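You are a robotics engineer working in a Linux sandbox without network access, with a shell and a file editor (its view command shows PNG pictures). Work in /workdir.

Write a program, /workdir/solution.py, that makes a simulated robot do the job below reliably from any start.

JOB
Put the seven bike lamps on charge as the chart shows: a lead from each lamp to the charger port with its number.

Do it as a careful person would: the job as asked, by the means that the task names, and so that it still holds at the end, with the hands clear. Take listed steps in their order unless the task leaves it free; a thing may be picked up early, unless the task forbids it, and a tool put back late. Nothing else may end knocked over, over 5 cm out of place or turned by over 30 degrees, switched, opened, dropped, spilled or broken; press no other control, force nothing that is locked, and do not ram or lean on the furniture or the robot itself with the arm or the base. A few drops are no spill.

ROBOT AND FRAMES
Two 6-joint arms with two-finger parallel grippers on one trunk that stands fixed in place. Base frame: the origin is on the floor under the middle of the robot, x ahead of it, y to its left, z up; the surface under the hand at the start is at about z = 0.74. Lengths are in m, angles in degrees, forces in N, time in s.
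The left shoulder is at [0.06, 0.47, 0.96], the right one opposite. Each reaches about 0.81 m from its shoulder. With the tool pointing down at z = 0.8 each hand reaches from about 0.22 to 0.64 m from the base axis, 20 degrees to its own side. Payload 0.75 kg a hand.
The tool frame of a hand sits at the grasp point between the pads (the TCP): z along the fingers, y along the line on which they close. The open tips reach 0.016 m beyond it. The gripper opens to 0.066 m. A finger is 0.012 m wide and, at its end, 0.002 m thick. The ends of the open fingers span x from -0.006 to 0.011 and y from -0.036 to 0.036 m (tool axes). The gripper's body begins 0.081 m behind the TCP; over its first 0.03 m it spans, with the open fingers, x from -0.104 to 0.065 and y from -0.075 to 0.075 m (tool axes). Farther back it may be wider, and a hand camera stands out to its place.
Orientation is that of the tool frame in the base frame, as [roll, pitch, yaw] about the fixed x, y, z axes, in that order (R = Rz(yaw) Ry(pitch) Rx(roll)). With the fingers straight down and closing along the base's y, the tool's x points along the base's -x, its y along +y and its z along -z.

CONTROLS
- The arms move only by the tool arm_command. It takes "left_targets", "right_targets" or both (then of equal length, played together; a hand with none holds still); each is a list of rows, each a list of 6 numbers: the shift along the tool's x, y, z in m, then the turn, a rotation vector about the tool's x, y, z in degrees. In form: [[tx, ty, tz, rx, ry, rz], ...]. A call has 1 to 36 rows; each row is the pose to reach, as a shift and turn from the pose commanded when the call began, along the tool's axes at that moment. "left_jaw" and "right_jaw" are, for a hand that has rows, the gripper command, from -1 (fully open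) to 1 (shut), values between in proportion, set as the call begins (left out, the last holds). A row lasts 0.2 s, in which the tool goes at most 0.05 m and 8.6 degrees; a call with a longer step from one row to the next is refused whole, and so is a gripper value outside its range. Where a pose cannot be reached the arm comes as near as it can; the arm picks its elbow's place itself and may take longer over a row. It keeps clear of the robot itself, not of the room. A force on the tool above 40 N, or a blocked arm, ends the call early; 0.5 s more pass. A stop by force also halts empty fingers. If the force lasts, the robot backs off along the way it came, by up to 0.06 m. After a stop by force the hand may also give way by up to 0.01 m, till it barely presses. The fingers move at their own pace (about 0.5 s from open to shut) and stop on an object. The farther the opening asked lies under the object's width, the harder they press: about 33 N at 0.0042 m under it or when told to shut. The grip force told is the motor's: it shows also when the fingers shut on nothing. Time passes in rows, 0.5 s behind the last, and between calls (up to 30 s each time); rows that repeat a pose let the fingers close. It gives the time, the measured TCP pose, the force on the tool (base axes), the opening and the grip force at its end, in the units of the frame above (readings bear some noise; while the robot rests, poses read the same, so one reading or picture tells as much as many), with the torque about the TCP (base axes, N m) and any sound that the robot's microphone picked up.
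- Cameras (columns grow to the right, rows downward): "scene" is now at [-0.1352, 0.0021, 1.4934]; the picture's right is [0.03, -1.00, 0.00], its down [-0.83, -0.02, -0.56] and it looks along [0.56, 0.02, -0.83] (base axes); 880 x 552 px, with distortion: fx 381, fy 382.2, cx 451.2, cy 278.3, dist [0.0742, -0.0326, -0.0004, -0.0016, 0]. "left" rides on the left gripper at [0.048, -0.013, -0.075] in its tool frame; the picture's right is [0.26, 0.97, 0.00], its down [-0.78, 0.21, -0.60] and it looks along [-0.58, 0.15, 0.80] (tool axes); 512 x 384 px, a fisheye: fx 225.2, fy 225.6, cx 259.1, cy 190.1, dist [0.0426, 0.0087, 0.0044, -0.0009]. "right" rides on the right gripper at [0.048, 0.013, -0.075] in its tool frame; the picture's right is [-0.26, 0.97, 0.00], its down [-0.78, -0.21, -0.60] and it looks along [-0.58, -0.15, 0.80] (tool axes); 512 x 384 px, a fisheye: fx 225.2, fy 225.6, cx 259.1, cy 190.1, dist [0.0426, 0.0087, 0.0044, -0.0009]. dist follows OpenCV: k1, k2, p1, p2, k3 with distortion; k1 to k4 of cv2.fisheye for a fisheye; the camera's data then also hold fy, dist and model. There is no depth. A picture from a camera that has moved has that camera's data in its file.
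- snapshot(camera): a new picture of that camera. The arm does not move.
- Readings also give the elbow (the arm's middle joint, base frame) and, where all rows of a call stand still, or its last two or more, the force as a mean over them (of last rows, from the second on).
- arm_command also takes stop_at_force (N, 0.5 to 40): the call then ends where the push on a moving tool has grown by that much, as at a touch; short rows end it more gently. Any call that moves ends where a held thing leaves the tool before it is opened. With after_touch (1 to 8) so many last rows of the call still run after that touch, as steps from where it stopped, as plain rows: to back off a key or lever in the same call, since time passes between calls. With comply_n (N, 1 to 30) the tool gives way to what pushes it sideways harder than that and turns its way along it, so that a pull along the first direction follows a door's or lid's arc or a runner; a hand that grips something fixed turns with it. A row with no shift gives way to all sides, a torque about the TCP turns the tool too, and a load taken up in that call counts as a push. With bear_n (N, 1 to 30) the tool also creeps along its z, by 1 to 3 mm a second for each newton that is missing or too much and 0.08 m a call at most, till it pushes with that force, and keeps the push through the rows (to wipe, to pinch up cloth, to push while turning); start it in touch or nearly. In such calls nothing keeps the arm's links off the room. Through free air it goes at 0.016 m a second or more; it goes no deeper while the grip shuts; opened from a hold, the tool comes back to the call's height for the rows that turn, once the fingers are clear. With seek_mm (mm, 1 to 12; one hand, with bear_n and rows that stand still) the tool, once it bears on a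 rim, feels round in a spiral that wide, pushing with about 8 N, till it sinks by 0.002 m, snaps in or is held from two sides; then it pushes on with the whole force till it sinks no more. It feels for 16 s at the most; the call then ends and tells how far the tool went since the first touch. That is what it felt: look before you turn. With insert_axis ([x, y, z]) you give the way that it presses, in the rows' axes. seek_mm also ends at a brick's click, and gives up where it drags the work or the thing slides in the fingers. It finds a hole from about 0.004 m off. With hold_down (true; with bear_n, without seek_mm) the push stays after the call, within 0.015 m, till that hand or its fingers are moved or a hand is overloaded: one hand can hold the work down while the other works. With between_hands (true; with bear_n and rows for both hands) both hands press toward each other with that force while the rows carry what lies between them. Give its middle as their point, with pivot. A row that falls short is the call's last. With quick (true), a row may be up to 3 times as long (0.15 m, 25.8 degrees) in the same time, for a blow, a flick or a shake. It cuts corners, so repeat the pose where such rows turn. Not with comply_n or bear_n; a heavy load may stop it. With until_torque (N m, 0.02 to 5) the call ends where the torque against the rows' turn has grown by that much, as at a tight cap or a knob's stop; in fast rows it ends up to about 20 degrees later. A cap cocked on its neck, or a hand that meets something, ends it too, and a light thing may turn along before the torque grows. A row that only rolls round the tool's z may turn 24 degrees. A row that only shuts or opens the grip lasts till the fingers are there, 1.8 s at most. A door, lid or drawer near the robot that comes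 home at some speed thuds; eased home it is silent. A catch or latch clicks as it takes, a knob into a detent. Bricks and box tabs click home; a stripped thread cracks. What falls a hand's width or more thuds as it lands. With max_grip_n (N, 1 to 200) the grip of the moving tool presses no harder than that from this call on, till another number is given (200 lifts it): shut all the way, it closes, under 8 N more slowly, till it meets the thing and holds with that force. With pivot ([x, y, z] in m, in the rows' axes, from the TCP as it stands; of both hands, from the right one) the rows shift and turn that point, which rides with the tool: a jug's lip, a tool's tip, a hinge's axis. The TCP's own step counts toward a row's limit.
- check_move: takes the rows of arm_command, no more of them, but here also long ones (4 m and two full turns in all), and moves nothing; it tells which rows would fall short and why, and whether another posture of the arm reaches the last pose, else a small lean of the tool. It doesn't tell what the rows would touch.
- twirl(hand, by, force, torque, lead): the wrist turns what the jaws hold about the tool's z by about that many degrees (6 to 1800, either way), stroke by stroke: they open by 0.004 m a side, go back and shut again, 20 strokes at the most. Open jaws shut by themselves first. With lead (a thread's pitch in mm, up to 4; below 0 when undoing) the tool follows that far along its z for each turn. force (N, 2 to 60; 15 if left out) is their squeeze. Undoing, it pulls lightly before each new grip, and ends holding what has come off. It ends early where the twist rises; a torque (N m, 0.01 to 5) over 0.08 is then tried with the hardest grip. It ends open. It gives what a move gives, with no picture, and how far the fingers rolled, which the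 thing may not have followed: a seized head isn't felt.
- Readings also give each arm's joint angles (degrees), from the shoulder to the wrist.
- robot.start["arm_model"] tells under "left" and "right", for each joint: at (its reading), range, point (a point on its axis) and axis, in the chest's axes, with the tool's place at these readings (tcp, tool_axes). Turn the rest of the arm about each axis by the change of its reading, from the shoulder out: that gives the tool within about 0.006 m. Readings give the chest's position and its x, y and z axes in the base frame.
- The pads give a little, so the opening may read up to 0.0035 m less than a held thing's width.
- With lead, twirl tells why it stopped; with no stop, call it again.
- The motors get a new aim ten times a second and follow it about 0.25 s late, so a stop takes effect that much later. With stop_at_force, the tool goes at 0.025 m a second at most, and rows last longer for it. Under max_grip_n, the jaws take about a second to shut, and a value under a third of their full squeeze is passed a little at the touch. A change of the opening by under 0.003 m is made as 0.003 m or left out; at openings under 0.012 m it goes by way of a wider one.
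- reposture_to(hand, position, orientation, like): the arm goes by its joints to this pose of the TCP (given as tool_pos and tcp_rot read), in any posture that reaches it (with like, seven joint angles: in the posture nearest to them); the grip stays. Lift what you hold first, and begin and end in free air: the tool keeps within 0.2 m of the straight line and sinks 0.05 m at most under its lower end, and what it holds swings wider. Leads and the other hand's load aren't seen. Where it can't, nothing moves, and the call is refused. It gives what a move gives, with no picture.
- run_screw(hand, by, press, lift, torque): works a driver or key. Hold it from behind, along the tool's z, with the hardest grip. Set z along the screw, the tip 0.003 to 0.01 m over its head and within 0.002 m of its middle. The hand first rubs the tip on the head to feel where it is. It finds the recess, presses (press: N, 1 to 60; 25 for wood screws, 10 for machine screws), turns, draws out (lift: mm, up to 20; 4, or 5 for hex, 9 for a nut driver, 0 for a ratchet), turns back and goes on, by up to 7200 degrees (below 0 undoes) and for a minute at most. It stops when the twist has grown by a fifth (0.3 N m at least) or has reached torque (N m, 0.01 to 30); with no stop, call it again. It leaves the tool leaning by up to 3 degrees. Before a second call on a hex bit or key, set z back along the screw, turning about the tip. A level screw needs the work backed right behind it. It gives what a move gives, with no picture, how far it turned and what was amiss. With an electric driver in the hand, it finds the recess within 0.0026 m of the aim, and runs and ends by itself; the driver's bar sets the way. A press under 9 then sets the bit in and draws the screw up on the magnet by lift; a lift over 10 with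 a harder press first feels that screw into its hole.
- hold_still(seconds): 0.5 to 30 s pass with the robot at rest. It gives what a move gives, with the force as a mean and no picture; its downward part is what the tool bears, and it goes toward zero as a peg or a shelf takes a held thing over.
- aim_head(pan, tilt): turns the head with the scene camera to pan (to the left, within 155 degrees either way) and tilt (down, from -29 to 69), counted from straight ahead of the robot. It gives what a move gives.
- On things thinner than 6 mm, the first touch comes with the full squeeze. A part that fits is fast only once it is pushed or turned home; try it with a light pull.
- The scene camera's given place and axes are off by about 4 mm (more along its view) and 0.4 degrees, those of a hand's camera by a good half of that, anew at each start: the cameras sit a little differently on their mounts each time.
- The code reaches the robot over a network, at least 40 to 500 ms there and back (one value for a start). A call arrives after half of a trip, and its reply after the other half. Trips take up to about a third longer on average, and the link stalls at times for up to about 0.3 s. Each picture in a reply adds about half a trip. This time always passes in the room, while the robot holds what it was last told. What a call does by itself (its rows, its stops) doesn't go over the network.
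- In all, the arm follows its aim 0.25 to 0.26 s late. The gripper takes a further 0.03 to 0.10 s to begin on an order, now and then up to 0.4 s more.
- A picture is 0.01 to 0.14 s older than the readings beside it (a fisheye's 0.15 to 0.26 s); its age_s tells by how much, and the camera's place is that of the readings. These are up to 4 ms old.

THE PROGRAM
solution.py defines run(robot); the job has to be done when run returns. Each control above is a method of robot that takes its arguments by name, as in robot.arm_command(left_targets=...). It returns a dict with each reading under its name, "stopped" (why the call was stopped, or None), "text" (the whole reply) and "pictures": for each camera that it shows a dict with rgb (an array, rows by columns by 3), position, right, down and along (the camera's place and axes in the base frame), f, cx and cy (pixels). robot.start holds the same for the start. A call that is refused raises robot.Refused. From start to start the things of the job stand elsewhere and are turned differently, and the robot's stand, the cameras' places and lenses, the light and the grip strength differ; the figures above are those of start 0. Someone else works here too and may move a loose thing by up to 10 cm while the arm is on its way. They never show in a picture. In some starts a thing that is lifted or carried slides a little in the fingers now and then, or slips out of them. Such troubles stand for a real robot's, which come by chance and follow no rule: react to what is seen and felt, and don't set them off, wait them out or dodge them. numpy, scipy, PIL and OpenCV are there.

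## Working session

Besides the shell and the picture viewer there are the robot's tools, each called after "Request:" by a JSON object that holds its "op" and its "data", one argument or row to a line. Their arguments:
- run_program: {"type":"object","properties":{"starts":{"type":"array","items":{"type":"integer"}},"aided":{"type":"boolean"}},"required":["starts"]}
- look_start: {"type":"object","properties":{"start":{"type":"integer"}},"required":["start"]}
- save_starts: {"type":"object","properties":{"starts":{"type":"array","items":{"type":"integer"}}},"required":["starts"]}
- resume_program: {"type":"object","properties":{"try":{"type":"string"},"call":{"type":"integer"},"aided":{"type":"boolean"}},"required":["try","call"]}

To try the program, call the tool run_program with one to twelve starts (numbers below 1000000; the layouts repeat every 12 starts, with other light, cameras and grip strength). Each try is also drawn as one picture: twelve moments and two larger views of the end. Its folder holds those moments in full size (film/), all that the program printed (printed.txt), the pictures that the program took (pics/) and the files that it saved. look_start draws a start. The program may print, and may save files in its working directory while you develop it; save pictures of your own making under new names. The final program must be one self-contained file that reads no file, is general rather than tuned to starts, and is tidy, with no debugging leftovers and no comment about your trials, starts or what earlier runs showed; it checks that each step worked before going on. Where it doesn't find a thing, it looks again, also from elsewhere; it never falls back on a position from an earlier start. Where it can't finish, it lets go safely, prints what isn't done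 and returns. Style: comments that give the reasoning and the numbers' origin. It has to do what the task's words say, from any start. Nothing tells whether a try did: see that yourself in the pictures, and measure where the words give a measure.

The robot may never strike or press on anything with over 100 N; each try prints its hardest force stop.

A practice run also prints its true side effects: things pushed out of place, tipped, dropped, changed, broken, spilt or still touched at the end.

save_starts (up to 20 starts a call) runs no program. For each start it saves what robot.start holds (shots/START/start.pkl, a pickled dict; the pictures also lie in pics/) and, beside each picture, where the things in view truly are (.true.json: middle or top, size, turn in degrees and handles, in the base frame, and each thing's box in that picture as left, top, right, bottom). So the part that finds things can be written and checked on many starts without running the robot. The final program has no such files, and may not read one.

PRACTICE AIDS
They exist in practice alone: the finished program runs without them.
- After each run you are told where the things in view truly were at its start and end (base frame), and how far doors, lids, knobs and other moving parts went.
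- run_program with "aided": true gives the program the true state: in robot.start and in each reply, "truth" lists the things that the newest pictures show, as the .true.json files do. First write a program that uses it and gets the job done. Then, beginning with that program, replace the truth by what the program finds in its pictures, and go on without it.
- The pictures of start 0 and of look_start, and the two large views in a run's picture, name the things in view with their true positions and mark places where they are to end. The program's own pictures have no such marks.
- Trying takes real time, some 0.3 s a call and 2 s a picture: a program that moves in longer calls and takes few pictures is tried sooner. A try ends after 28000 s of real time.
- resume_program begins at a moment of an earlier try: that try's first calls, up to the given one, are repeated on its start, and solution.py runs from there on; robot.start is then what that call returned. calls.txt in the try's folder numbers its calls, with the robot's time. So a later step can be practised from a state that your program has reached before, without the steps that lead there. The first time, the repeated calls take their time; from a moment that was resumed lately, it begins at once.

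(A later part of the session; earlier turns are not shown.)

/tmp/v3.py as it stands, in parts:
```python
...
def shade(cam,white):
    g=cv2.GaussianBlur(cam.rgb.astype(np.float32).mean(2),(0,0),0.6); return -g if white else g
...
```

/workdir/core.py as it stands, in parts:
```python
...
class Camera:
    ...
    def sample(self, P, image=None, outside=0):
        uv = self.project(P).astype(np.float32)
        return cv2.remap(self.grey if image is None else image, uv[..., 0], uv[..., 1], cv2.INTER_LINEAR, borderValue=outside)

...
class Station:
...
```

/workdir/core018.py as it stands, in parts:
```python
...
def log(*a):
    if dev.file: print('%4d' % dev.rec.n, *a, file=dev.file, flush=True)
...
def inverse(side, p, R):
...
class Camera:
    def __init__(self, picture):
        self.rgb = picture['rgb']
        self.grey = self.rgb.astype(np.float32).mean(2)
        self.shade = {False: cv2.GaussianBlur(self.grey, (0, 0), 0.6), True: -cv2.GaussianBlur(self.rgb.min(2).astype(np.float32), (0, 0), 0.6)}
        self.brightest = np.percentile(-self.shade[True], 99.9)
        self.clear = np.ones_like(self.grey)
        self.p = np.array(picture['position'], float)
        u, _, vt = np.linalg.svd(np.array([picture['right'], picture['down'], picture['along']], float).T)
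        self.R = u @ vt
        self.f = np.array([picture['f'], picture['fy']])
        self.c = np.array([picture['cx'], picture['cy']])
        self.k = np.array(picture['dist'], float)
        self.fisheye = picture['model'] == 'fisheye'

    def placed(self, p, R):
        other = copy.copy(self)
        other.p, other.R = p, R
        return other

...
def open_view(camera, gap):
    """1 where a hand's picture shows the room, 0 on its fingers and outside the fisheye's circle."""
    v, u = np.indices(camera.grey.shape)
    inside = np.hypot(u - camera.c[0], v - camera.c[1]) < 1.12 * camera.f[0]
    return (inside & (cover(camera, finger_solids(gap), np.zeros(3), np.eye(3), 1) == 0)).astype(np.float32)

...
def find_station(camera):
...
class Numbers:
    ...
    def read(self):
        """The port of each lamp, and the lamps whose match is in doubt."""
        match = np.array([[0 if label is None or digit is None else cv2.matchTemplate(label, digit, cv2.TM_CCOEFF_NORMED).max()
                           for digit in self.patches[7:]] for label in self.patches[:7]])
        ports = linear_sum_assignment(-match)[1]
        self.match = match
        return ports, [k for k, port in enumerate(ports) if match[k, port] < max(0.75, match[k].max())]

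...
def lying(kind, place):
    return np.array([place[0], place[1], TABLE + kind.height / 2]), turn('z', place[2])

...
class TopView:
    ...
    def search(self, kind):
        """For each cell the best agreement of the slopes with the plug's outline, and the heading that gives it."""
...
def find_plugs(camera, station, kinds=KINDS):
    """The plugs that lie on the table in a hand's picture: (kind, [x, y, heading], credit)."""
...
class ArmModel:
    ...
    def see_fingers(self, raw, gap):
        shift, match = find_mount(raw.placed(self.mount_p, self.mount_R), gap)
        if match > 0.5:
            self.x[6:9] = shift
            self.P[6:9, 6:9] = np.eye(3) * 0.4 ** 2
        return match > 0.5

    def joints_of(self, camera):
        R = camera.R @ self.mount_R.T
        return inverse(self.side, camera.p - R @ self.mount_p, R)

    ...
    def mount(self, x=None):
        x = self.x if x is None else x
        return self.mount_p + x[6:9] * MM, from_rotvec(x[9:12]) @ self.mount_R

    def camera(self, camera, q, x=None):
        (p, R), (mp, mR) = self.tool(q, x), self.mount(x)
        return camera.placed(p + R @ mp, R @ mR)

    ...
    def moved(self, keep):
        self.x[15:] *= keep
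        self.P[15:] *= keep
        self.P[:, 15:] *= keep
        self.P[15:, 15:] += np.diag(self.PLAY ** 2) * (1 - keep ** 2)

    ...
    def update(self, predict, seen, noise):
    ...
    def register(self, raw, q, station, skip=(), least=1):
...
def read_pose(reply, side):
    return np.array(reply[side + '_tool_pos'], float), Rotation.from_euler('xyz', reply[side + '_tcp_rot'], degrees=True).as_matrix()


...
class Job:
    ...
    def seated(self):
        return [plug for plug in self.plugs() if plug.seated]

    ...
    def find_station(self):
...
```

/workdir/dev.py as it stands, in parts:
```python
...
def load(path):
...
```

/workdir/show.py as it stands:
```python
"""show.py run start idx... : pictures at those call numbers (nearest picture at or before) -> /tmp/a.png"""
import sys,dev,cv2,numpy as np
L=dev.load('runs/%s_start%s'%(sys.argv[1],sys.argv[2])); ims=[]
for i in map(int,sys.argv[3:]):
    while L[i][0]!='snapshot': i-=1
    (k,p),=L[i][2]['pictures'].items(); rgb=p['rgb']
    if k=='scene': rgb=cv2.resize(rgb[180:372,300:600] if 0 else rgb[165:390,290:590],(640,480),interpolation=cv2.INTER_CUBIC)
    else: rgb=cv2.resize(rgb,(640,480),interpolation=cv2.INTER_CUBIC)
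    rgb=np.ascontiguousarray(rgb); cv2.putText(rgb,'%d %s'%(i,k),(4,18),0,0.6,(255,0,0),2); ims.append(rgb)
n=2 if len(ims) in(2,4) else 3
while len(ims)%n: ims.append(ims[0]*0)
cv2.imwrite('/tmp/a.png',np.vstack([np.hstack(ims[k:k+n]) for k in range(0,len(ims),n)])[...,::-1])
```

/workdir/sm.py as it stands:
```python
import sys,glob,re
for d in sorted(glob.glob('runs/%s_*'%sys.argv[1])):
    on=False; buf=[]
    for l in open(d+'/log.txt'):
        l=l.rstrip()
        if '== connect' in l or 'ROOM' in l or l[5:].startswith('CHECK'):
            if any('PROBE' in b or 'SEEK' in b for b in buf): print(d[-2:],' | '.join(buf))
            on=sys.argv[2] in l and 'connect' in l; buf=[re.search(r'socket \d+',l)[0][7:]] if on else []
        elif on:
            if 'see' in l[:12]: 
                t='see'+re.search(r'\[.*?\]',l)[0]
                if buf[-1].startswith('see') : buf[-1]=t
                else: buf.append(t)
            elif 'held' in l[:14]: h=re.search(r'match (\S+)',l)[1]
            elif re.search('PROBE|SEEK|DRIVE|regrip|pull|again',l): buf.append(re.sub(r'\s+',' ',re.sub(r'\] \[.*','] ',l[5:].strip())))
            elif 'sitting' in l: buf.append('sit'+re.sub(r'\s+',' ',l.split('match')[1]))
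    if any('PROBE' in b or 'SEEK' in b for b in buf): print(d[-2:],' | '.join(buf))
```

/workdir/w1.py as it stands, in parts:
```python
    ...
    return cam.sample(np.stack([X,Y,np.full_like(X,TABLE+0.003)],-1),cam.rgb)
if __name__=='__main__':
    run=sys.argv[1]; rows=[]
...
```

```bash
cd /workdir; (python sm.py 018 'black wide'; python sm.py 018 'white wide') | sed 's/  */ /g; s/STOP[^|]*| //g' > /tmp/w.txt; grep -v '^[^|]*| see[^|]*| PROBE[^|]*| DRIVE 12 snap[^|]*| sit[^|]*$' /tmp/w.txt | cut -c1-900; echo; grep '^[^|]*| see[^|]*| PROBE[^|]*| DRIVE 12 snap[^|]*| sit[^|]*$' /tmp/w.txt | sed 's/.*PROBE no \[ *//; s/ .*//' | sort -n | tr '\n' ' '; cat /tmp/d1.txt /tmp/d2.txt
```

```text
66 3 | see[ 2.2 -0.7 -2.1] | again [ 1.9 -1.6 -0.8] | PROBE no [ 0.7 5.4 -0.1] 3.4s | see[ 0.7 6.3 -0.4] | pull 1 [12.3 10. 2.4] | see[ 2. -2.3 0.5] | SEEK no [0.7 7.3 7.5] 6.7s | see[0.5 8.7 7.2] | pull 1 [12.6 10.7 10. ] | see[ 2.3 -1.5 -1. ] | PROBE no [-1.2 1.2 -2.8] 3.6s | see[-0.9 1.1 -3.2] | pull 1 [10.5 4.2 1.7] | see[ 2.4 -0.5 0.4] | SEEK no [ 0.5 8.4 12.1] 5.8s | see[ 0.4 9.3 11.9] | pull 1 [11.2 11.6 16.7]
66 3 | see[ 3.2 -1.1 -1. ] | PROBE no [-0.6 7.1 1.8] 3.6s | see[-1.1 7.3 2.3] | pull 1 [9.7 8.5 4.1] | see[ 1.9 -2.2 -0.8] | SEEK no [-1. 5.1 8.7] 5.5s | see[-0.9 6.7 9.1] | pull 1 [ 9.3 7.2 10.7] | see[ 2.4 -0.1 -1.6] | PROBE no [-0.1 7. 1.5] 3.8s | see[0.9 7.2 6.3] | pull 1 [11. 11. 4.8] | see[ 2.6 -1.3 0.7] | SEEK no [-0.4 10.8 8.6] 9.4s | see[-0.1 11.2 8.3] | pull 1 [11.1 13. 12.4]
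70 2 | see[ 2.1 -3. 1.4] | again [ 2.3 -2.6 0.8] | PROBE no [-2.6 -0.7 0.6] 3.4s | DRIVE 12 snap [-8.5 -1.1 0.8] | sit 0.65 [ 1.3 0.7 0.1 -0.5 0.2]
77 3 | see[-0. -2.3 -1.3] | again [-0. -2.2 -1. ] | PROBE no [-2. 0.7 -1.1] 3.8s | DRIVE 12 no [-7. 0.6 -0.6] | DRIVE 16 no [-7.6 0.7 -0.3] | DRIVE 20 snap [-8.5 0.5 0.5] | sit 0.51 [ 1.8 1.7 0. -1.1 -3.3]
67 4 | see[ 3.1 2.4 -0.7] | PROBE no [-1.3 -0.4 0.6] 3.9s | DRIVE 12 no [-5.1 -0.3 1.8] | DRIVE 16 no [-6.9 -0.2 2. ] | DRIVE 20 no [-7.4 -0.3 2.3] | DRIVE 24 no [-6.8 -0.8 1.8] | see[-6.7 -0.7 1.3] | sit 0.90 [ 3.9 0.5 0. -1. -0.2] | regrip gap 16.9 [ 7.4 -0. 15.5] | DRIVE 12 no [-7.8 -0.5 1.7] | DRIVE 16 no [-9. -0.8 2. ] | DRIVE 20 no [-9.4 -0.6 2. ] | DRIVE 24 no [-8.7 -1.4 2. ] | sit 0.94 [ 3.9 0.7 0. -1. -1. ] | regrip gap 16.9 [ 3.3 -0. 11.2] | DRIVE 12 no [-6.3 -0.9 1. ] | DRIVE 16 snap [-9.1 -0.5 0.8] | sit 0.98 [ 0.3 0.1 0. -0.7 0.3]
68 4 | see[ 3.4 -0.4 -0.1] | again [ 1.2 1.6 -0.2] | PROBE no [-2.8 -1.1 -0.2] 3.6s | DRIVE 12 snap [-10.1 -1.2 -0.1] | sit 0.97 [-0.3 -0.1 0. -0.7 0. ]
69 6 | see[ 0.9 2.1 -0.8] | PROBE no [-2.3 -1. -0.1] 4.7s | DRIVE 12 no [-5.4 -0.6 0.5] | DRIVE 16 snap [-8.9 -0.5 -0.1] | sit 0.96 [ 0.8 -0.3 0. -0.9 0.6]
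71 6 | see[ 1.7 2. -0.7] | PROBE no [-1.4 -1.2 0.4] 3.5s | DRIVE 12 no [-5.7 -1.6 3. ] | DRIVE 16 no [-6.6 -1.6 3.4] | DRIVE 20 snap [-11.4 -1.4 2.7] | sit 0.98 [ 1.5 0.1 -0. -1.1 -0.4]
73 6 | see[ 2.7 1.3 -0.8] | PROBE no [-0.9 -0.2 0.6] 3.7s | DRIVE 12 no [-5.4 1.2 8.8] | see[-5. 0.1 8.8] | pull 1 [-4.7 -0.1 8. ] | pull 6 [-4.4 -0.1 7.4] | pull 12 [ 28. -16.8 17.3] | see[ 2.9 2.1 -0.3] | SEEK no [-2.9 -3.9 3.9] 19.1s | see[-0.5 -5. 3.2] | pull 1 [10.9 -6.7 7.1] | see[ 1.8 1.3 -1.1] | PROBE no [-0.2 -4.9 1.2] 3.7s | see[ 0.4 -6.5 4.2] | pull 1 [11.2 -8.2 6.1] | see[2.3 1. 0.5] | SEEK no [-5.5 1.6 2. ] 18.8s | see[-4.5 0.8 1.6] | sit 0.96 [ 4.2 -0.4 0. -0.9 1.1] | regrip gap 16.6 [-0.6 0. 12.3] | DRIVE 12 no [-7.3 1.3 3.1] | DRIVE 16 snap [-10.3 1.8 2.4] | sit 0.97 [ 0.8 0.1 0. -0.9 -0.1]
77 5 | see[ 0.9 1.2 -3. ] | again [ 0.5 0.3 -3. ] | PROBE no [-1.8 -0.2 0.8] 3.7s | DRIVE 12 no [-6.8 0.5 3.5] | DRIVE 16 snap [-11.7 0.7 2. ] | sit 0.97 [ 0.5 -0.1 0. -0.9 0.1]

-3.7 -3.4 -2.7 -2.6 -2.6 -2.5 -2.4 -2.3 -2.3 -2.2 -2.2 -2.2 -2.2 -2.1 -2.1 -2.1 -2.1 -2.1 -2.1 -2. -2. -2. -2. -1.9 -1.9 -1.9 -1.9 -1.9 -1.8 -1.8 -1.8 -1.8 -1.8 -1.8 -1.8 -1.7 -1.7 -1.7 -1.6 -1.6 -1.6 -1.6 -1.6 -1.6 -1.6 -1.5 -1.5 -1.5 -1.5 -1.5 -1.5 -1.5 -1.4 -1.4 -1.3 -1.3 -1.3 -1.3 -1.2 -1.2 -1.1 -1.1 -1.1 -1. -1. -1. -0.9 -0.8 -0.6 -0.5 A lead is put off: a round plug was not found again
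REPLAY MISMATCH 148 snapshot arm_command
68 147 1011 49
A lead is put off: a small flat plug was not found again
REPLAY MISMATCH 172 snapshot arm_command
71 171 969 50
```

```bash
cd /workdir; pkill -f dump.py; cat > dump.py <<'E'
"""dump.py run starts : calibrate afresh over a record and keep the cameras -> data/RUN_S.pkl"""
import sys,os,pickle,re,types,dev as D,numpy as np,cv2
import core018 as C
run=sys.argv[1]
for s in sys.argv[2:]:
    d='runs/%s_start%s'%(run,s); L=D.load(d); log=open(d+'/log.txt').read().split('\n')
    lines={}
    for l in log:
        if l[:4].strip().isdigit(): lines.setdefault(int(l[:4]),[]).append(l[5:].strip())
    start=L[0][2]; station=None
    M={side:C.ArmModel(side,start) for side in('left','right')}
    for side,m in M.items(): m.see_fingers(C.Camera(start['pictures'][side]),start[side+'_finger_gap'])
    reply=start; seated=set(); out=[]; n={'left':0,'right':0}; cur=None
    for i,(name,k,r,_) in enumerate(L):
        if name=='arm_command' and not isinstance(r,str):
            for side,m in M.items():
                if side+'_targets' in k: m.moved(0.98*np.exp(-np.abs(C.inverse(side,*C.read_pose(r,side))-C.inverse(side,*C.read_pose(reply,side))).max()/25))
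            reply=r
        elif name=='snapshot':
            side=k['camera']; raw=C.Camera(r['pictures'][side])
            if side=='scene':
                if station is None: station=C.find_station(raw)[0]
            else:
                m=M[side]; q=m.joints_of(raw); raw.clear=C.open_view(raw.placed(*m.mount()),reply[side+'_finger_gap'])
                txt=lines.get(i,[]); skip=list(seated)+([cur] if any('sitting' in t or 'see' in t for t in txt) else [])
                n[side]+=len(m.register(raw,q,station,skip,1 if n[side]>28 else 2 if n[side] else 9))
                c=m.camera(raw,q)
                out.append(dict(call=i,side=side,p=c.p,R=c.R,clear=np.packbits(c.clear>0.5),lines=txt,seated=set(seated),station=(*station.origin[:2],station.heading)))
        for t in lines.get(i,[]):
            mm=re.search(r'== connect .* socket (\d+)',t)
            if mm: cur=int(mm[1])
            if t.startswith('sitting'): seated.add(int(re.search(r'(\d+) match',t)[1]))
    pickle.dump(out,open('data/%s_%s.pkl'%(run,s),'wb')); print(s,len(out),flush=True)
E
(OMP_NUM_THREADS=1 nohup python dump.py 018 68 66 70 72 74 76 > /tmp/d1.txt 2>&1 &) ; (OMP_NUM_THREADS=1 nohup python dump.py 018 71 67 69 73 75 77 > /tmp/d2.txt 2>&1 &); grep -n -A62 'black wide socket 3 attempt 2' runs/018_start66/log.txt | cut -c1-220
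```

```text
178: 282 == connect black wide socket 3 attempt 2 t 431.9 real 2224
179- 284 view 0.336 0.014 st(415,-90,-19)0.89 we(372,-222,-28)0.84 be(372,32,42)0.82 st(353,-260,-39)0.82 rd(478,-195,-21)0.76 rd(298,-163,172)0.67 rd(287,-159,161)0.63
180- 284    moved black wide [336.   14.   -0.1] [372.2  32.4  42.4]
181- 284    moved small flat [430.2 -95.   -3.3] [415.4 -89.8 -19.1]
182- 284 lean 3.5017957214663253 28
183- 287 hover left black wide Grip(toe=np.float64(0.008), opening=0.032, lean=28, backward=False) match 0.54 [-3.   1.1 -9.3] at [369.3  33.5  33.1] [5, 9, 19]
184- 287    clear [0. 0. 0. 0. 0. 0. 0. 0. 0.] Grip(toe=np.float64(0.008), opening=0.032, lean=28, backward=False)
185- 290 take off [-2.7 -1.8  1.1] dz 0.3 gap 17.0
186- 293    held black wide match 0.15 [ 1.3 -0.6 -0.2  0.9  1.1]
187- 293    held black wide match 0.15 [ -5.8  -0.1  -1.7 -10.   -0.1]
188- 293    held black wide match 0.56 [ 1.4  0.2  3.6 22.5 -0.8]
189- 293   see [23.3 -3.5 -1.1] [6, 9, 17] t 449.9
190- 297    held black wide match 0.26 [ 1.9 -0.1  0.5 -4.4  0.3]
191- 297    held black wide match 0.27 [ 1.6  0.   0.5 -6.7  0.2]
192- 297    held black wide match 0.29 [ 6.3 -0.2 -2.3 -8.1 -0.1]
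193- 297   see [ 2.2 -0.7 -2.1] [5, 6, 9, 17, 20] t 455.4
194- 298    again [ 1.9 -1.6 -0.8]
195- 300   PROBE no [ 0.7  5.4 -0.1] 3.4s
196- 301    held black wide match 0.18 [-1.7  0.4  0.1  2.1 -1.2]
197- 301    held black wide match 0.27 [ 2.9 -0.1  0.5 -7.3  0.9]
198- 301    held black wide match 0.27 [  7.   -0.2  -1.7 -10.7   0.5]
199- 301   see [ 0.7  6.3 -0.4] [5, 6, 17, 20] t 460.0
200- 302   pull 1 [12.3 10.   2.4]
201- 304    held black wide match 0.14 [-0.5  0.2  0.1 -0.6 -0.7]
202- 304    held black wide match 0.12 [-4.2  0.1 -1.1  0.3 -0.1]
203- 304    held black wide match 0.60 [ 1.2  0.1  3.8 21.9 -0.3]
204- 304   see [24.6  0.3 -4.7] [3, 6, 9, 11, 17] t 463.7
205- 308    held black wide match 0.19 [-1.7  0.5 -0.   1.6 -0.6]
206- 308    held black wide match 0.19 [-4.8  0.2 -0.6 -3.2 -0.7]
207- 308    held black wide match 0.36 [-9.5  0.3 -6.9 -6.5 -0.1]
208- 308   see [ 2.  -2.3  0.5] [5, 6, 9, 17, 20] t 469.2
209- 310   SEEK no [0.7 7.3 7.5] 6.7s
210- 311    held black wide match 0.21 [-1.5  0.7  0.   1.2 -0.9]
211- 311    held black wide match 0.20 [-4.5  0.4  1.1 -3.1 -0.8]
212- 311    held black wide match 0.33 [-11.3  -0.2  -7.1  13.6   0.4]
213- 311   see [0.5 8.7 7.2] [6, 17, 20] t 475.9
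214- 312   pull 1 [12.6 10.7 10. ]
215- 314    held black wide match 0.16 [-0.6  0.1 -0.2 -0.5 -0.2]
216- 314    held black wide match 0.44 [-0.6 -0.  -0.6  2.  -0.8]
217- 314    held black wide match 0.57 [ 1.7  0.1  3.1 22.6 -0.4]
218- 314   see [22.6 -3.  -2.6] [6, 9] t 479.6
219- 318    held black wide match 0.21 [-0.6  0.4 -0.   4.3 -0.8]
220- 318    held black wide match 0.19 [-4.4  0.1  0.1  0.9 -0.5]
221- 318    held black wide match 0.53 [-2.5  0.   4.4 -2.6 -0.9]
222- 318   see [ 2.3 -1.5 -1. ] [5, 6, 17, 20] t 484.7
223- 320   PROBE no [-1.2  1.2 -2.8] 3.6s
224- 321    held black wide match 0.18 [-2.2  0.5  0.  -1.  -0.7]
225- 321    held black wide match 0.20 [-4.6  0.3  1.1 -2.  -0.5]
226- 321    held black wide match 0.22 [-9.5 -0.1 -4.1 -6.2 -0.1]
227- 321   see [-0.9  1.1 -3.2] [5, 6, 17, 20] t 488.3
228- 322   pull 1 [10.5  4.2  1.7]
229- 324    held black wide match 0.15 [-0.7  0.  -0.1 -1.2 -0.2]
230- 324    held black wide match 0.15 [ -4.2  -0.3  -2.9 -12.1   0.1]
231- 324    held black wide match 0.59 [ 1.9  0.1  3.1 21.4 -0.5]
232- 324   see [24.  -1.7  1.9] [6, 9, 17] t 492.0
233- 328    held black wide match 0.19 [-2.8  0.2 -0.5  0.5  0.1]
234- 328    held black wide match 0.20 [-4.6  0.2 -0.2 -1.9  0. ]
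235- 328    held black wide match 0.25 [ -9.8  -0.2  -5.5 -19.6  -0.2]
236- 328   see [ 2.4 -0.5  0.4] [5, 6, 17, 20] t 497.3
237- 330   SEEK no [ 0.5  8.4 12.1] 5.8s
238- 331    held black wide match 0.19 [-1.8  0.2 -0.3  0.7 -0.4]
239- 331    held black wide match 0.20 [-4.   0.  -1.4 -1.8 -0.3]
240- 331    held black wide match 0.28 [ -9.5  -0.1  -5.7 -10.9   0.2]
```

```bash
cd /workdir; python show.py 018 66 284 287 293 297 304 406
```

```text
(no output)
```

View /tmp/a.png

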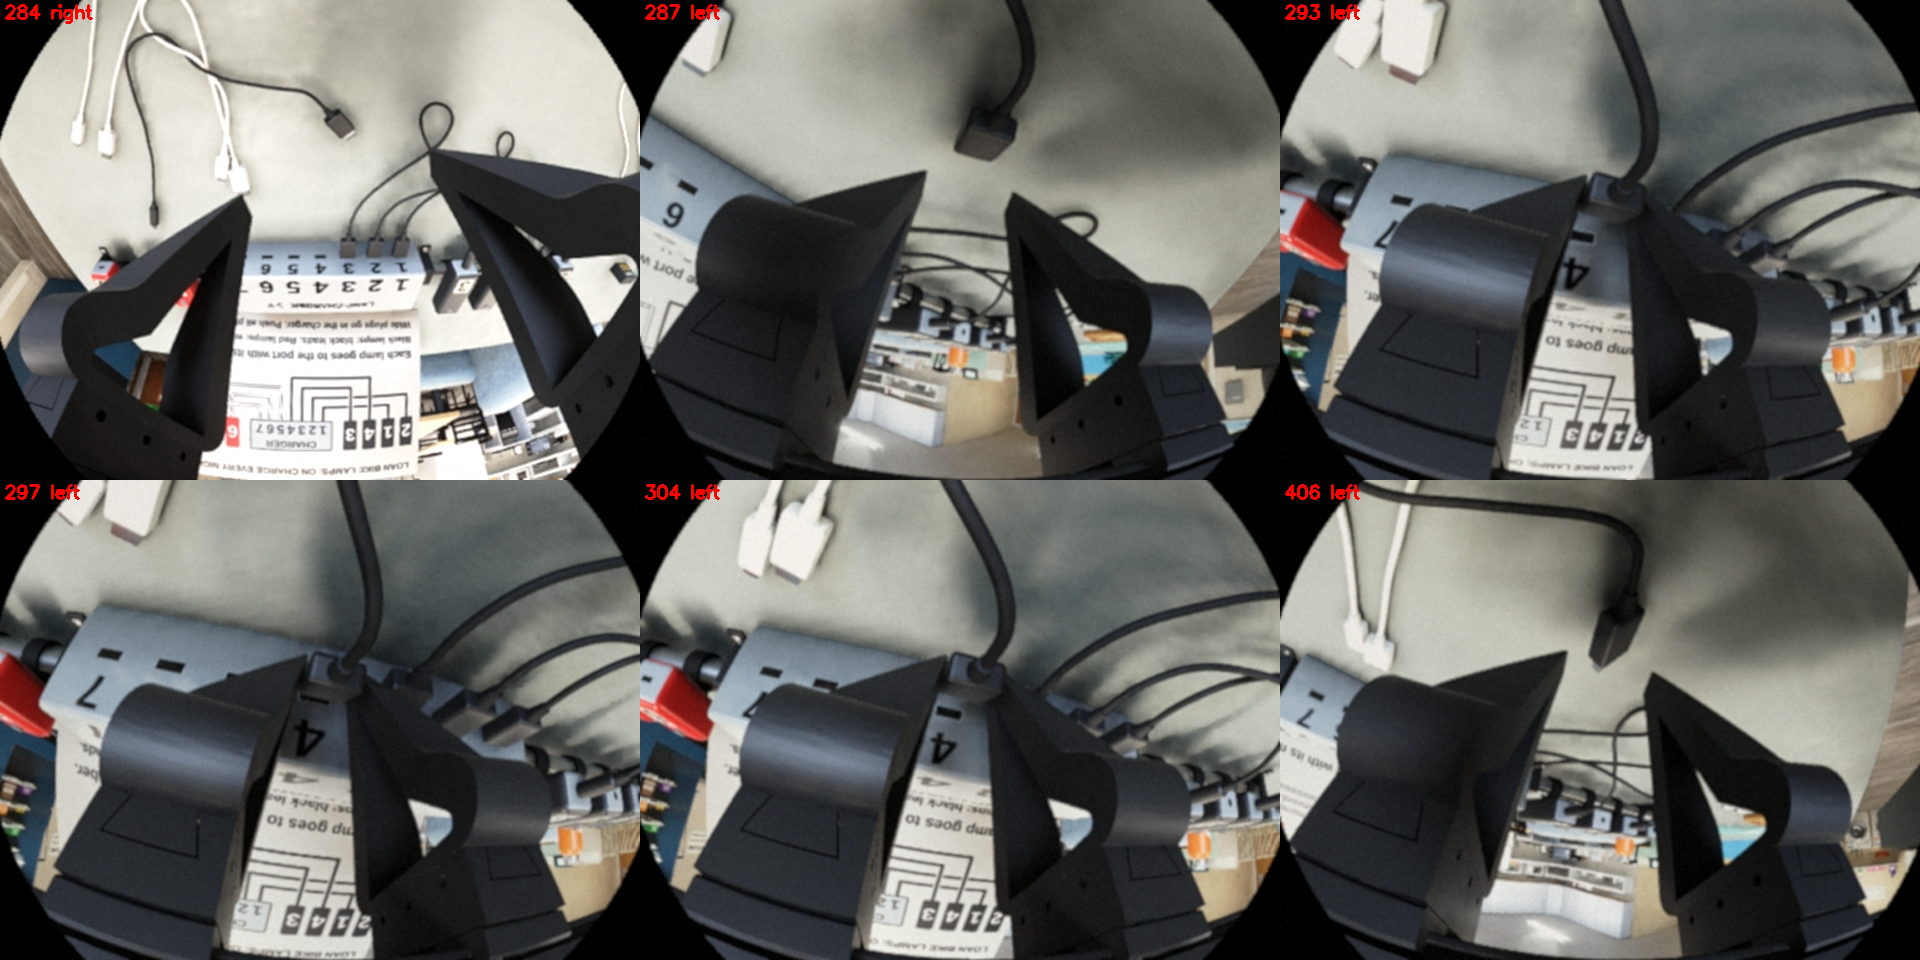

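```bash
cd /workdir; cat /tmp/d1.txt /tmp/d2.txt; cat > ds.py <<'E'
"""calibrated pictures of run 018"""
import pickle,numpy as np,cv2,dev as D
def pictures(C,s,run='018',want=lambda e:True):
    L=D.load('runs/%s_start%s'%(run,s))
    for e in pickle.load(open('data/%s_%s.pkl'%(run,s),'rb')):
        if not want(e): continue
        c=C.Camera(L[e['call']][2]['pictures'][e['side']]); c.clear=np.unpackbits(e['clear']).reshape(c.grey.shape).astype(np.float32)
        c.p,c.R=e['p'],e['R']; yield e,c,C.Station(*e['station'])
def crop(c,place,size=100,half=0.04,z=0.745):
    u,v=np.meshgrid(np.linspace(half,-half,size),np.linspace(half,-half,size))
    return np.ascontiguousarray(c.sample(np.stack([place[0]+v,place[1]+u,0*u+z],-1),c.rgb))
def sheet(ims,n=12):
    ims=list(ims)
    while len(ims)%n: ims.append(ims[0]*0)
    cv2.imwrite('/tmp/a.png',np.vstack([np.hstack(ims[k:k+n]) for k in range(0,len(ims),n)])[...,::-1])
E
python - <<'E'
import core as C, ds, cv2
ims=[]
for e,c,st in ds.pictures(C,68,want=lambda e:26<=e['call']<=58):
    im=ds.crop(c,(0.482,0.207),260); cv2.putText(im,str(e['call']),(2,12),0,0.5,(255,0,0),1); ims.append(im)
ds.sheet(ims,5)
E
sed -n '/ROOM/,+12p' runs/018_start71/log.txt | sed -n 14,40p | cut -c1-250;  grep moved runs/018_start71/log.txt | head -12
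```

```text
68 302
66 248
70 187
71 309
67 178
69 349
  95 ROOM white wide stray 1 0.46553917469202044 [array([432. , 506. ,  -0.1]), array([404.8,  53. , 161. ])]
  97 view 0.405 0.053 we(427,-68,8)0.91 st(416,-105,11)0.91 rd(432,-11,-11)0.85 be(416,325,0)0.75 be(440,29,-8)0.75 rd(415,283,0)0.78
  99 view 0.335 0.053 be(440,29,-8)0.80 rd(433,-12,-11)0.84 be(414,325,-0)0.74 rd(415,284,1)0.76
 101 view 0.405 0.143 we(425,-67,10)0.83 be(416,325,0)0.82 rd(415,283,-1)0.82 rd(433,-11,-12)0.79
 103 view 0.405 -0.037 we(426,-68,9)0.90 st(415,-105,12)0.90 be(440,29,-8)0.82 rd(433,-12,-11)0.84
 105 view 0.447 0.061 we(425,-67,8)0.90 st(415,-104,13)0.88 rd(433,-11,-11)0.82 be(459,-150,-10)0.74 be(440,29,-8)0.74
 107 view 0.367 0.081 be(440,29,-8)0.79 be(416,325,0)0.78 rd(415,284,-0)0.82
 109 view 0.447 -0.039 we(426,-68,9)0.90 st(415,-104,12)0.89 be(440,29,-8)0.79 be(459,-151,-9)0.79 rd(433,-12,-11)0.82 rd(468,-192,-10)0.72
 111 view 0.447 0.161 be(416,325,-1)0.82 rd(415,283,-1)0.82 be(441,29,-9)0.75 rd(433,-11,-12)0.73 rd(444,41,159)0.63
 114 view 0.367 -0.059 we(425,-68,10)0.93 be(459,-152,-7)0.88 st(417,-104,13)0.92 rd(467,-192,-10)0.90 rd(433,-12,-10)0.87 st(481,-266,19)0.85 st(496,-303,21)0.78
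 114    moved small flat [404.8  53.  161. ] [ 481.2 -265.7   19. ]
 114 -- shift small flat [0.4 0.5]
 116 hover right small flat Grip(toe=0.005, opening=0.022000000000000002, lean=18, backward=False) match 0.70 [-0.   0.3 -1.5] at [ 481.1 -265.4   17.5] [3, 4, 5, 18, 19]
 361 ROOM black wide  1 0.21326447664506368 [array([371.6, 213.3, 159.1]), array([ 396. , -127.5,  -50.5])]
 364 view 0.396 -0.128 we(396,-37,-41)0.94 st(388,-59,-59)0.95 st(482,-261,20)0.91 rd(432,-12,-11)0.89 rd(395,-127,-50)0.89 st(497,-303,22)0.84 be(435,104,-10)0.73 be(424,96,-30)0.65
 364 -- shift round [0.4 0.3]
 367 hover left round Grip(toe=0.005, opening=0.020800000000000003, lean=34, backward=False) match 0.79 [0.3 0.4 1. ] at [ 395.2 -127.   -49.2] [3, 4, 12, 13, 17, 18]
 367    clear [0.  0.  0.  0.  0.  0.  0.  0.  0.  0.  0.  0.  0.  0.  0.  0.  0.  0.  5.4 5.4 5.4] Grip(toe=0.005, opening=0.025800000000000003, lean=34, backward=False)
 370 take off [-1.8  3.3  1.2] dz 0.0 gap 10.5
 370 spot 1.3 [372.  266.   -0.1] [0.4 0.3]
 375 == connect white wide socket 6 attempt 0 t 520.6 real 2578
 378 view 0.457 -0.259 we(483,-259,21)0.94 st(497,-302,20)0.93 be(440,28,-8)0.80 rd(432,-11,-10)0.83
 378 lean 0.04677541819026631 16
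 380 hover right white wide Grip(toe=np.float64(0.00668980551792397), opening=0.032, lean=16, backward=False) match 0.98 [-1.   0.1  1.9] at [ 481.6 -258.6   23.2] [3, 4, 12, 17, 18]
 380    clear [4.8 4.8 4.8 4.6 4.6 4.6 3.6 3.6 3.6] Grip(toe=np.float64(0.00668980551792397), opening=0.032, lean=16, backward=False)
 383 take off [-1.4 -1.9  0.6] dz -0.2 gap 16.8
 520 ROOM white wide  1 0.01353966906147068 [array([447.1, -26.2, -29.7]), array([387.7, -58.8, -59.5])]
  42    moved small flat [479.4 193.1 -28.6] [471.  220.8 -68.7]
  77    moved round [463.8 109.5  -8.6] [472.5 105.4  31.5]
  77    moved small flat [432.  458.   -0.1] [404.8  53.  161. ]
 114    moved small flat [404.8  53.  161. ] [ 481.2 -265.7   19. ]
 191    moved round [415.4 283.8  -1.7] [419.3 272.   66.5]
 224    moved black wide [300.  -34.   -0.1] [315.3 -13.1  17.9]
 224    moved white wide [424.6 -66.7  10.6] [415.1 -68.4  19.3]
 224    moved small flat [ 415.3 -103.8   12.7] [413.2 -87.9   6.6]
 239    moved black wide [300.   98.   -0.1] [304.3 109.2   9.5]
 290    moved black wide [432.   98.   -0.1] [371.5 213.2 158. ]
 290    moved round [ 465.5 -191.6  -48. ] [ 395.2 -127.9  -49.4]
 290    moved white wide [415.1 -68.4  19.3] [397.9 -39.2 -41.6]
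```

View /tmp/a.png

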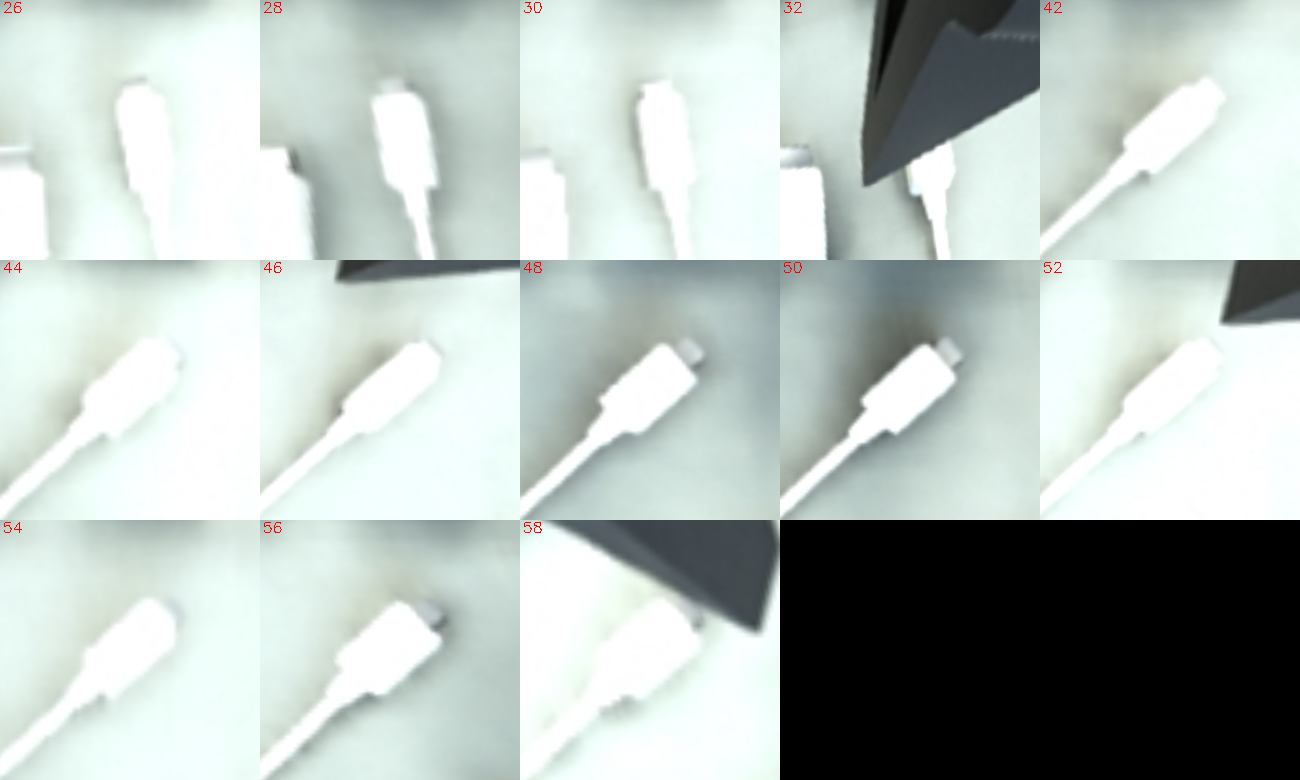

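```bash
cd /workdir; cat /tmp/d1.txt /tmp/d2.txt; cat > det.py <<'E'
"""det.py starts: all hypotheses of the old detector on the views -> data/det_S.pkl"""
import sys,pickle,numpy as np,ds,core018 as C,copy
real=C.distinct
for s in sys.argv[1:]:
    out=[]; seen=[]
    for e,c,st in ds.pictures(C,s,want=lambda e:any(t.startswith('view') for t in e['lines'])):
        key=[t for t in e['lines'] if t.startswith('view')][0][:17]
        if any(k==key and e['call']-n<70 for k,n in seen): continue
        seen.append((key,e['call']))
        C.distinct=lambda f:f
        f=C.find_plugs(c,st)
        for k,p,cr in f: out.append(dict(start=s,call=e['call'],kind=k.name,place=p,credit=cr))
    pickle.dump(out,open('data/det_%s.pkl'%s,'wb')); print(s,len(seen),len(out),flush=True)
E
sleep 100; cat /tmp/d1.txt /tmp/d2.txt
```

```text
68 302
66 248
70 187
72 218
74 122
76 164
71 309
67 178
69 349
73 153
75 113
77 133
68 302
66 248
70 187
72 218
74 122
76 164
71 309
67 178
69 349
73 153
75 113
77 133
```

```bash
cd /workdir; (OMP_NUM_THREADS=1 python det.py 68 66 70 72 74 76 > /tmp/d1.txt 2>&1 &) ; OMP_NUM_THREADS=1 timeout 570 python det.py 71 67 69 73 75 77; cat /tmp/d1.txt
```

```text
71 153 1778
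67 78 725
69 182 1662
73 34 407
75 34 350
77 39 557
68 151 1390
66 108 1097
70 55 686
72 105 908
74 34 397
76 52 656
```

```bash
cd /workdir; cat > feat.py <<'E'
import pickle,numpy as np,ds,core018 as C,cv2
MM=1e-3; K={k.name:k for k in C.KINDS}
rows=[]
for s in range(66,78):
    det=pickle.load(open('data/det_%d.pkl'%s,'rb')); calls={d['call'] for d in det}
    for e,c,st in ds.pictures(C,s,want=lambda e:e['call'] in calls):
        for d in det:
            if d['call']!=e['call']: continue
            k=K[d['kind']]; p,R=C.lying(k,d['place'])
            def look(local,image): return c.sample((p+np.array(local,float)*MM@R.T)[None],image)[0]
            around=[(30*np.cos(a),24*np.sin(a),-5) for a in np.arange(0,6.2,0.2)]
            lev=-c.shade[True] if k.white else c.shade[False]
            ring=look(around,lev)[look(around,c.clear)>0.5]
            w=k.width/MM/2-2.5
            inner=look([(x,y,0) for x in range(-10,11,2) for y in np.linspace(-w,w,5)],lev)
            tail=look([(x,0,0) for x in range(-27,-13,2)],lev)
            d.update(ring=ring,inner=inner,tail=tail,brightest=c.brightest,slant=np.linalg.norm((p-c.p)[:2])/(c.p[2]-p[2]),crop=ds.crop(c,d['place'],72,0.036),seated=e['seated'])
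    rows+=det
pickle.dump(rows,open('data/feat.pkl','wb')); print(len(rows))
E
python feat.py; cat > f2.py <<'E'
import pickle,numpy as np,ds,cv2,sys
R=pickle.load(open('data/feat.pkl','rb'))
for d in R:
    d['white']=d['kind'] in('white wide','small flat')
    t=np.percentile(d['ring'],70); d['table']=t
    if d['white']:
        f=np.clip(0.4*(d['brightest']-t),3,0.09*t+3); d['c']=(np.percentile(d['inner'],20)-t)/f; d['ct']=(np.median(d['tail'])-t)/f
    else: d['c']=np.percentile(d['inner'],85)/t; d['ct']=np.median(d['tail'])/t
def best(R):
    out=[];by={}
    for d in sorted(R,key=lambda d:-d['credit']):
        l=by.setdefault((d['start'],d['call'],d['white']),[])
        if all(np.linalg.norm(d['place'][:2]-o['place'][:2])>0.011 for o in l): l.append(d); out.append(d)
    return out
B=best(R)
def show(l,n=160,per=20):
    rng=np.random.default_rng(0); l=[l[i] for i in sorted(rng.permutation(len(l))[:n])]; ims=[]
    for d in l:
        im=cv2.copyMakeBorder(d['crop'],12,0,1,1,cv2.BORDER_CONSTANT,value=(255,255,255)); cv2.putText(im,'%d %.2f'%(d['credit']*100,d['c']),(1,10),0,0.36,(200,0,0),1); ims.append(im)
    ds.sheet(ims,per)
if __name__=='__main__':
    for white in (True,False):
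        l=[d for d in B if d['white']==white]
        eb=[-9,0,0.25,0.5,0.75,1,1.25,1.5,2,3,99] if white else [0,.2,.3,.4,.45,.5,.55,.6,.7,.8,9]
        print(eb); print(np.histogram2d([d['credit'] for d in l],[d['c'] for d in l],[[.5,.55,.6,.65,.7,.75,.8,.85,.9,1],eb])[0].astype(int))
    show(sorted([d for d in B if d['white'] and d['credit']<0.8 and d['c']>0.3],key=lambda d:d['c']),240)
E
python f2.py
```

```text
10613
[-9, 0, 0.25, 0.5, 0.75, 1, 1.25, 1.5, 2, 3, 99]
[[258 110 118  76  37  30  10  13  17   9]
 [177  64  66  49  18  16  17  21  16   6]
 [113  42  54  26  28  11   4   6  16   5]
 [ 68  32  19  17  11   6   3   6  16   8]
 [ 42  24  16  13   8   3   4   5  26   6]
 [ 16   8   6   7   4   1   2  17  72  23]
 [ 11   4   5   2   2   2   2  39 140  33]
 [  5   1   1   3   0   2   0  31 256  82]
 [  0   0   0   1   0   0   4   6 543 449]]
[0, 0.2, 0.3, 0.4, 0.45, 0.5, 0.55, 0.6, 0.7, 0.8, 9]
[[  0   1  20  40  63 103 131 307 445 683]
 [  0   2  24  30  39  46  67 166 169 212]
 [  0   2  11  21  33  46  43  61  84  63]
 [  0   1   8  21  23  29  26  38  38  64]
 [  0   0  16  22  36  47  41  32  50  44]
 [  0   0  15  54  57  51  55  38  29  20]
 [  0   0  42  96  93  92 121  53  33  12]
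 [  0   0  25  45  77  81  79  67   9   1]
 [  0   0   0   0   2   3   0   3   0   0]]
```

View /tmp/a.png

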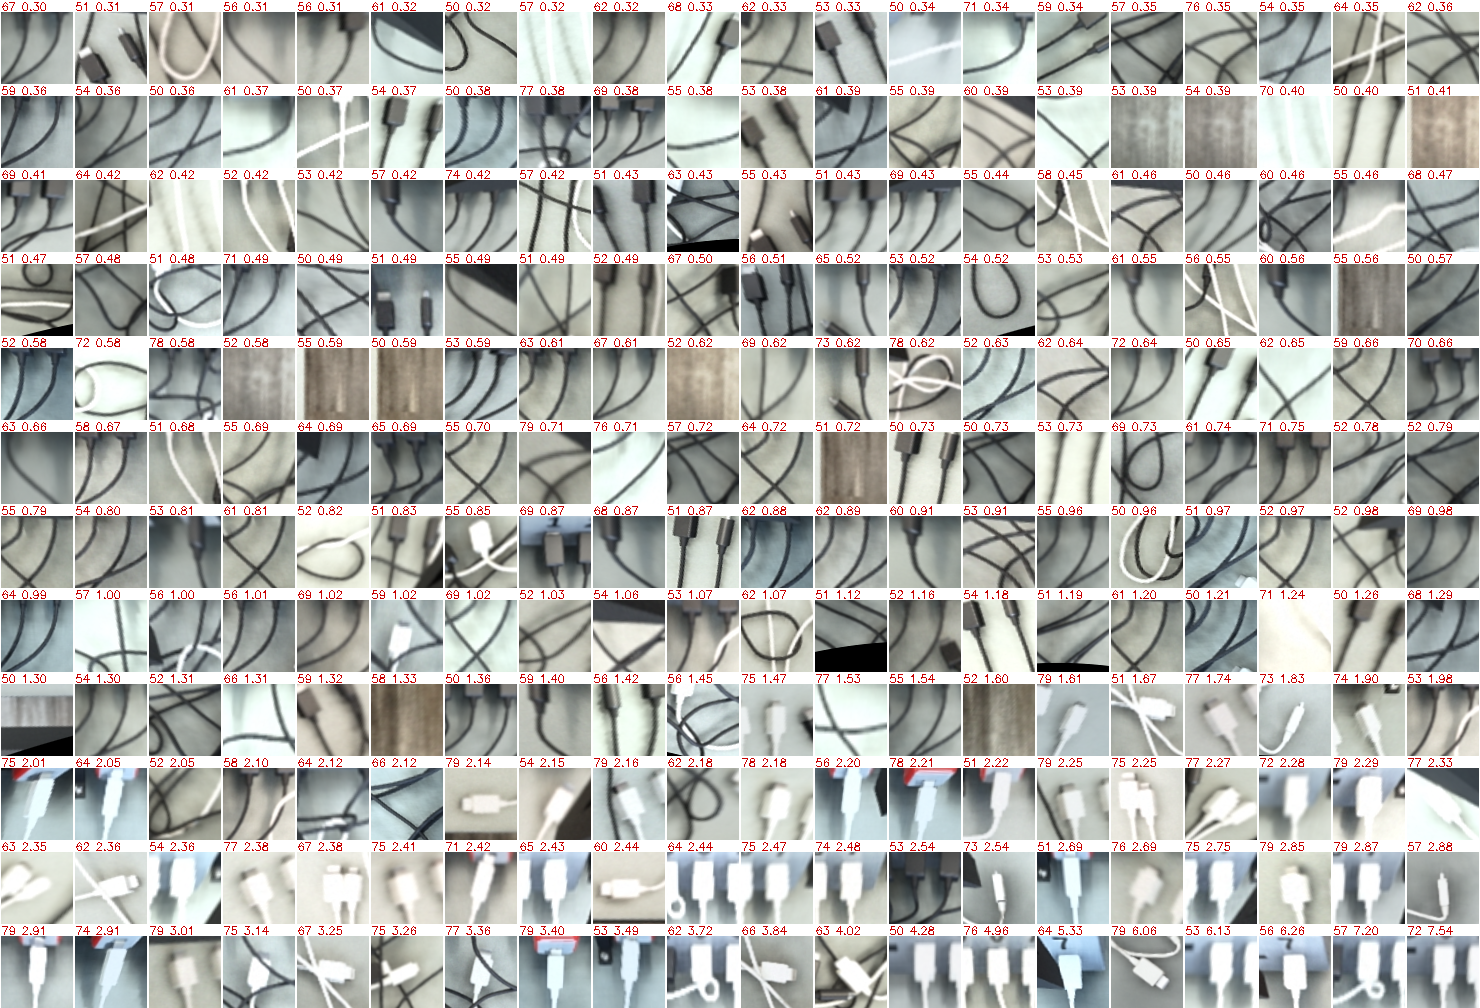

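```bash
cd /workdir; cat > f3.py <<'E'
from f2 import *
for d in R:
    r=d['ring']; t=np.percentile(r[r>0.7*np.percentile(r,85)],60); d['table']=t
    if d['white']:
        f=np.clip(0.4*(d['brightest']-t),3,0.09*t+3); d['c']=(np.percentile(d['inner'],25)-t)/f; d['ct']=(np.median(d['tail'])-t)/f
    else: d['c']=np.percentile(d['inner'],70)/t; d['sp']=(np.percentile(d['inner'],85)-np.percentile(d['inner'],15))/t
if __name__=='__main__':
    for white in (True,False):
        l=[d for d in B if d['white']==white]
        eb=[-9,0,0.25,0.5,0.75,1,1.25,1.5,2,3,99] if white else [0,.2,.3,.4,.45,.5,.55,.6,.7,.8,9]
        print(eb); print(np.histogram2d([d['credit'] for d in l],[d['c'] for d in l],[[.5,.55,.6,.65,.7,.75,.8,.85,.9,1],eb])[0].astype(int))
    show(sorted([d for d in B if not d['white'] and 0.55<d['credit']<0.8 and d['c']<0.75],key=lambda d:d['c']),240)
E
python f3.py
```

```text
[-9, 0, 0.25, 0.5, 0.75, 1, 1.25, 1.5, 2, 3, 99]
[[272 100  96  97  44  30   5  11  15   6]
 [177  68  64  44  33  16   7  19  18   3]
 [132  39  41  32  19   6   7   8  16   4]
 [ 69  38  19  11   8  10   5   5  17   4]
 [ 58  16  19   5   5   4   1   6  25   8]
 [ 15   9   8   6   3   2   1   7  79  26]
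 [ 12   3   5   2   1   1   1  26 156  33]
 [  3   2   1   2   1   1   1  14 278  78]
 [  1   0   0   0   0   0   0   8 518 476]]
[0, 0.2, 0.3, 0.4, 0.45, 0.5, 0.55, 0.6, 0.7, 0.8, 9]
[[  0   4  72  92 131 145 173 373 418 385]
 [  1   5  48  60  75  87  78 144 159  98]
 [  0   5  22  41  55  52  38  63  59  29]
 [  0   5  19  26  26  43  27  29  37  36]
 [  0   4  21  29  53  47  20  40  49  25]
 [  0   0  29  55  62  62  44  19  31  17]
 [  0   1  51 119 110 114  73  32  34   8]
 [  0   1  30  70  93  97  51  33   8   1]
 [  0   0   0   1   1   4   2   0   0   0]]
```

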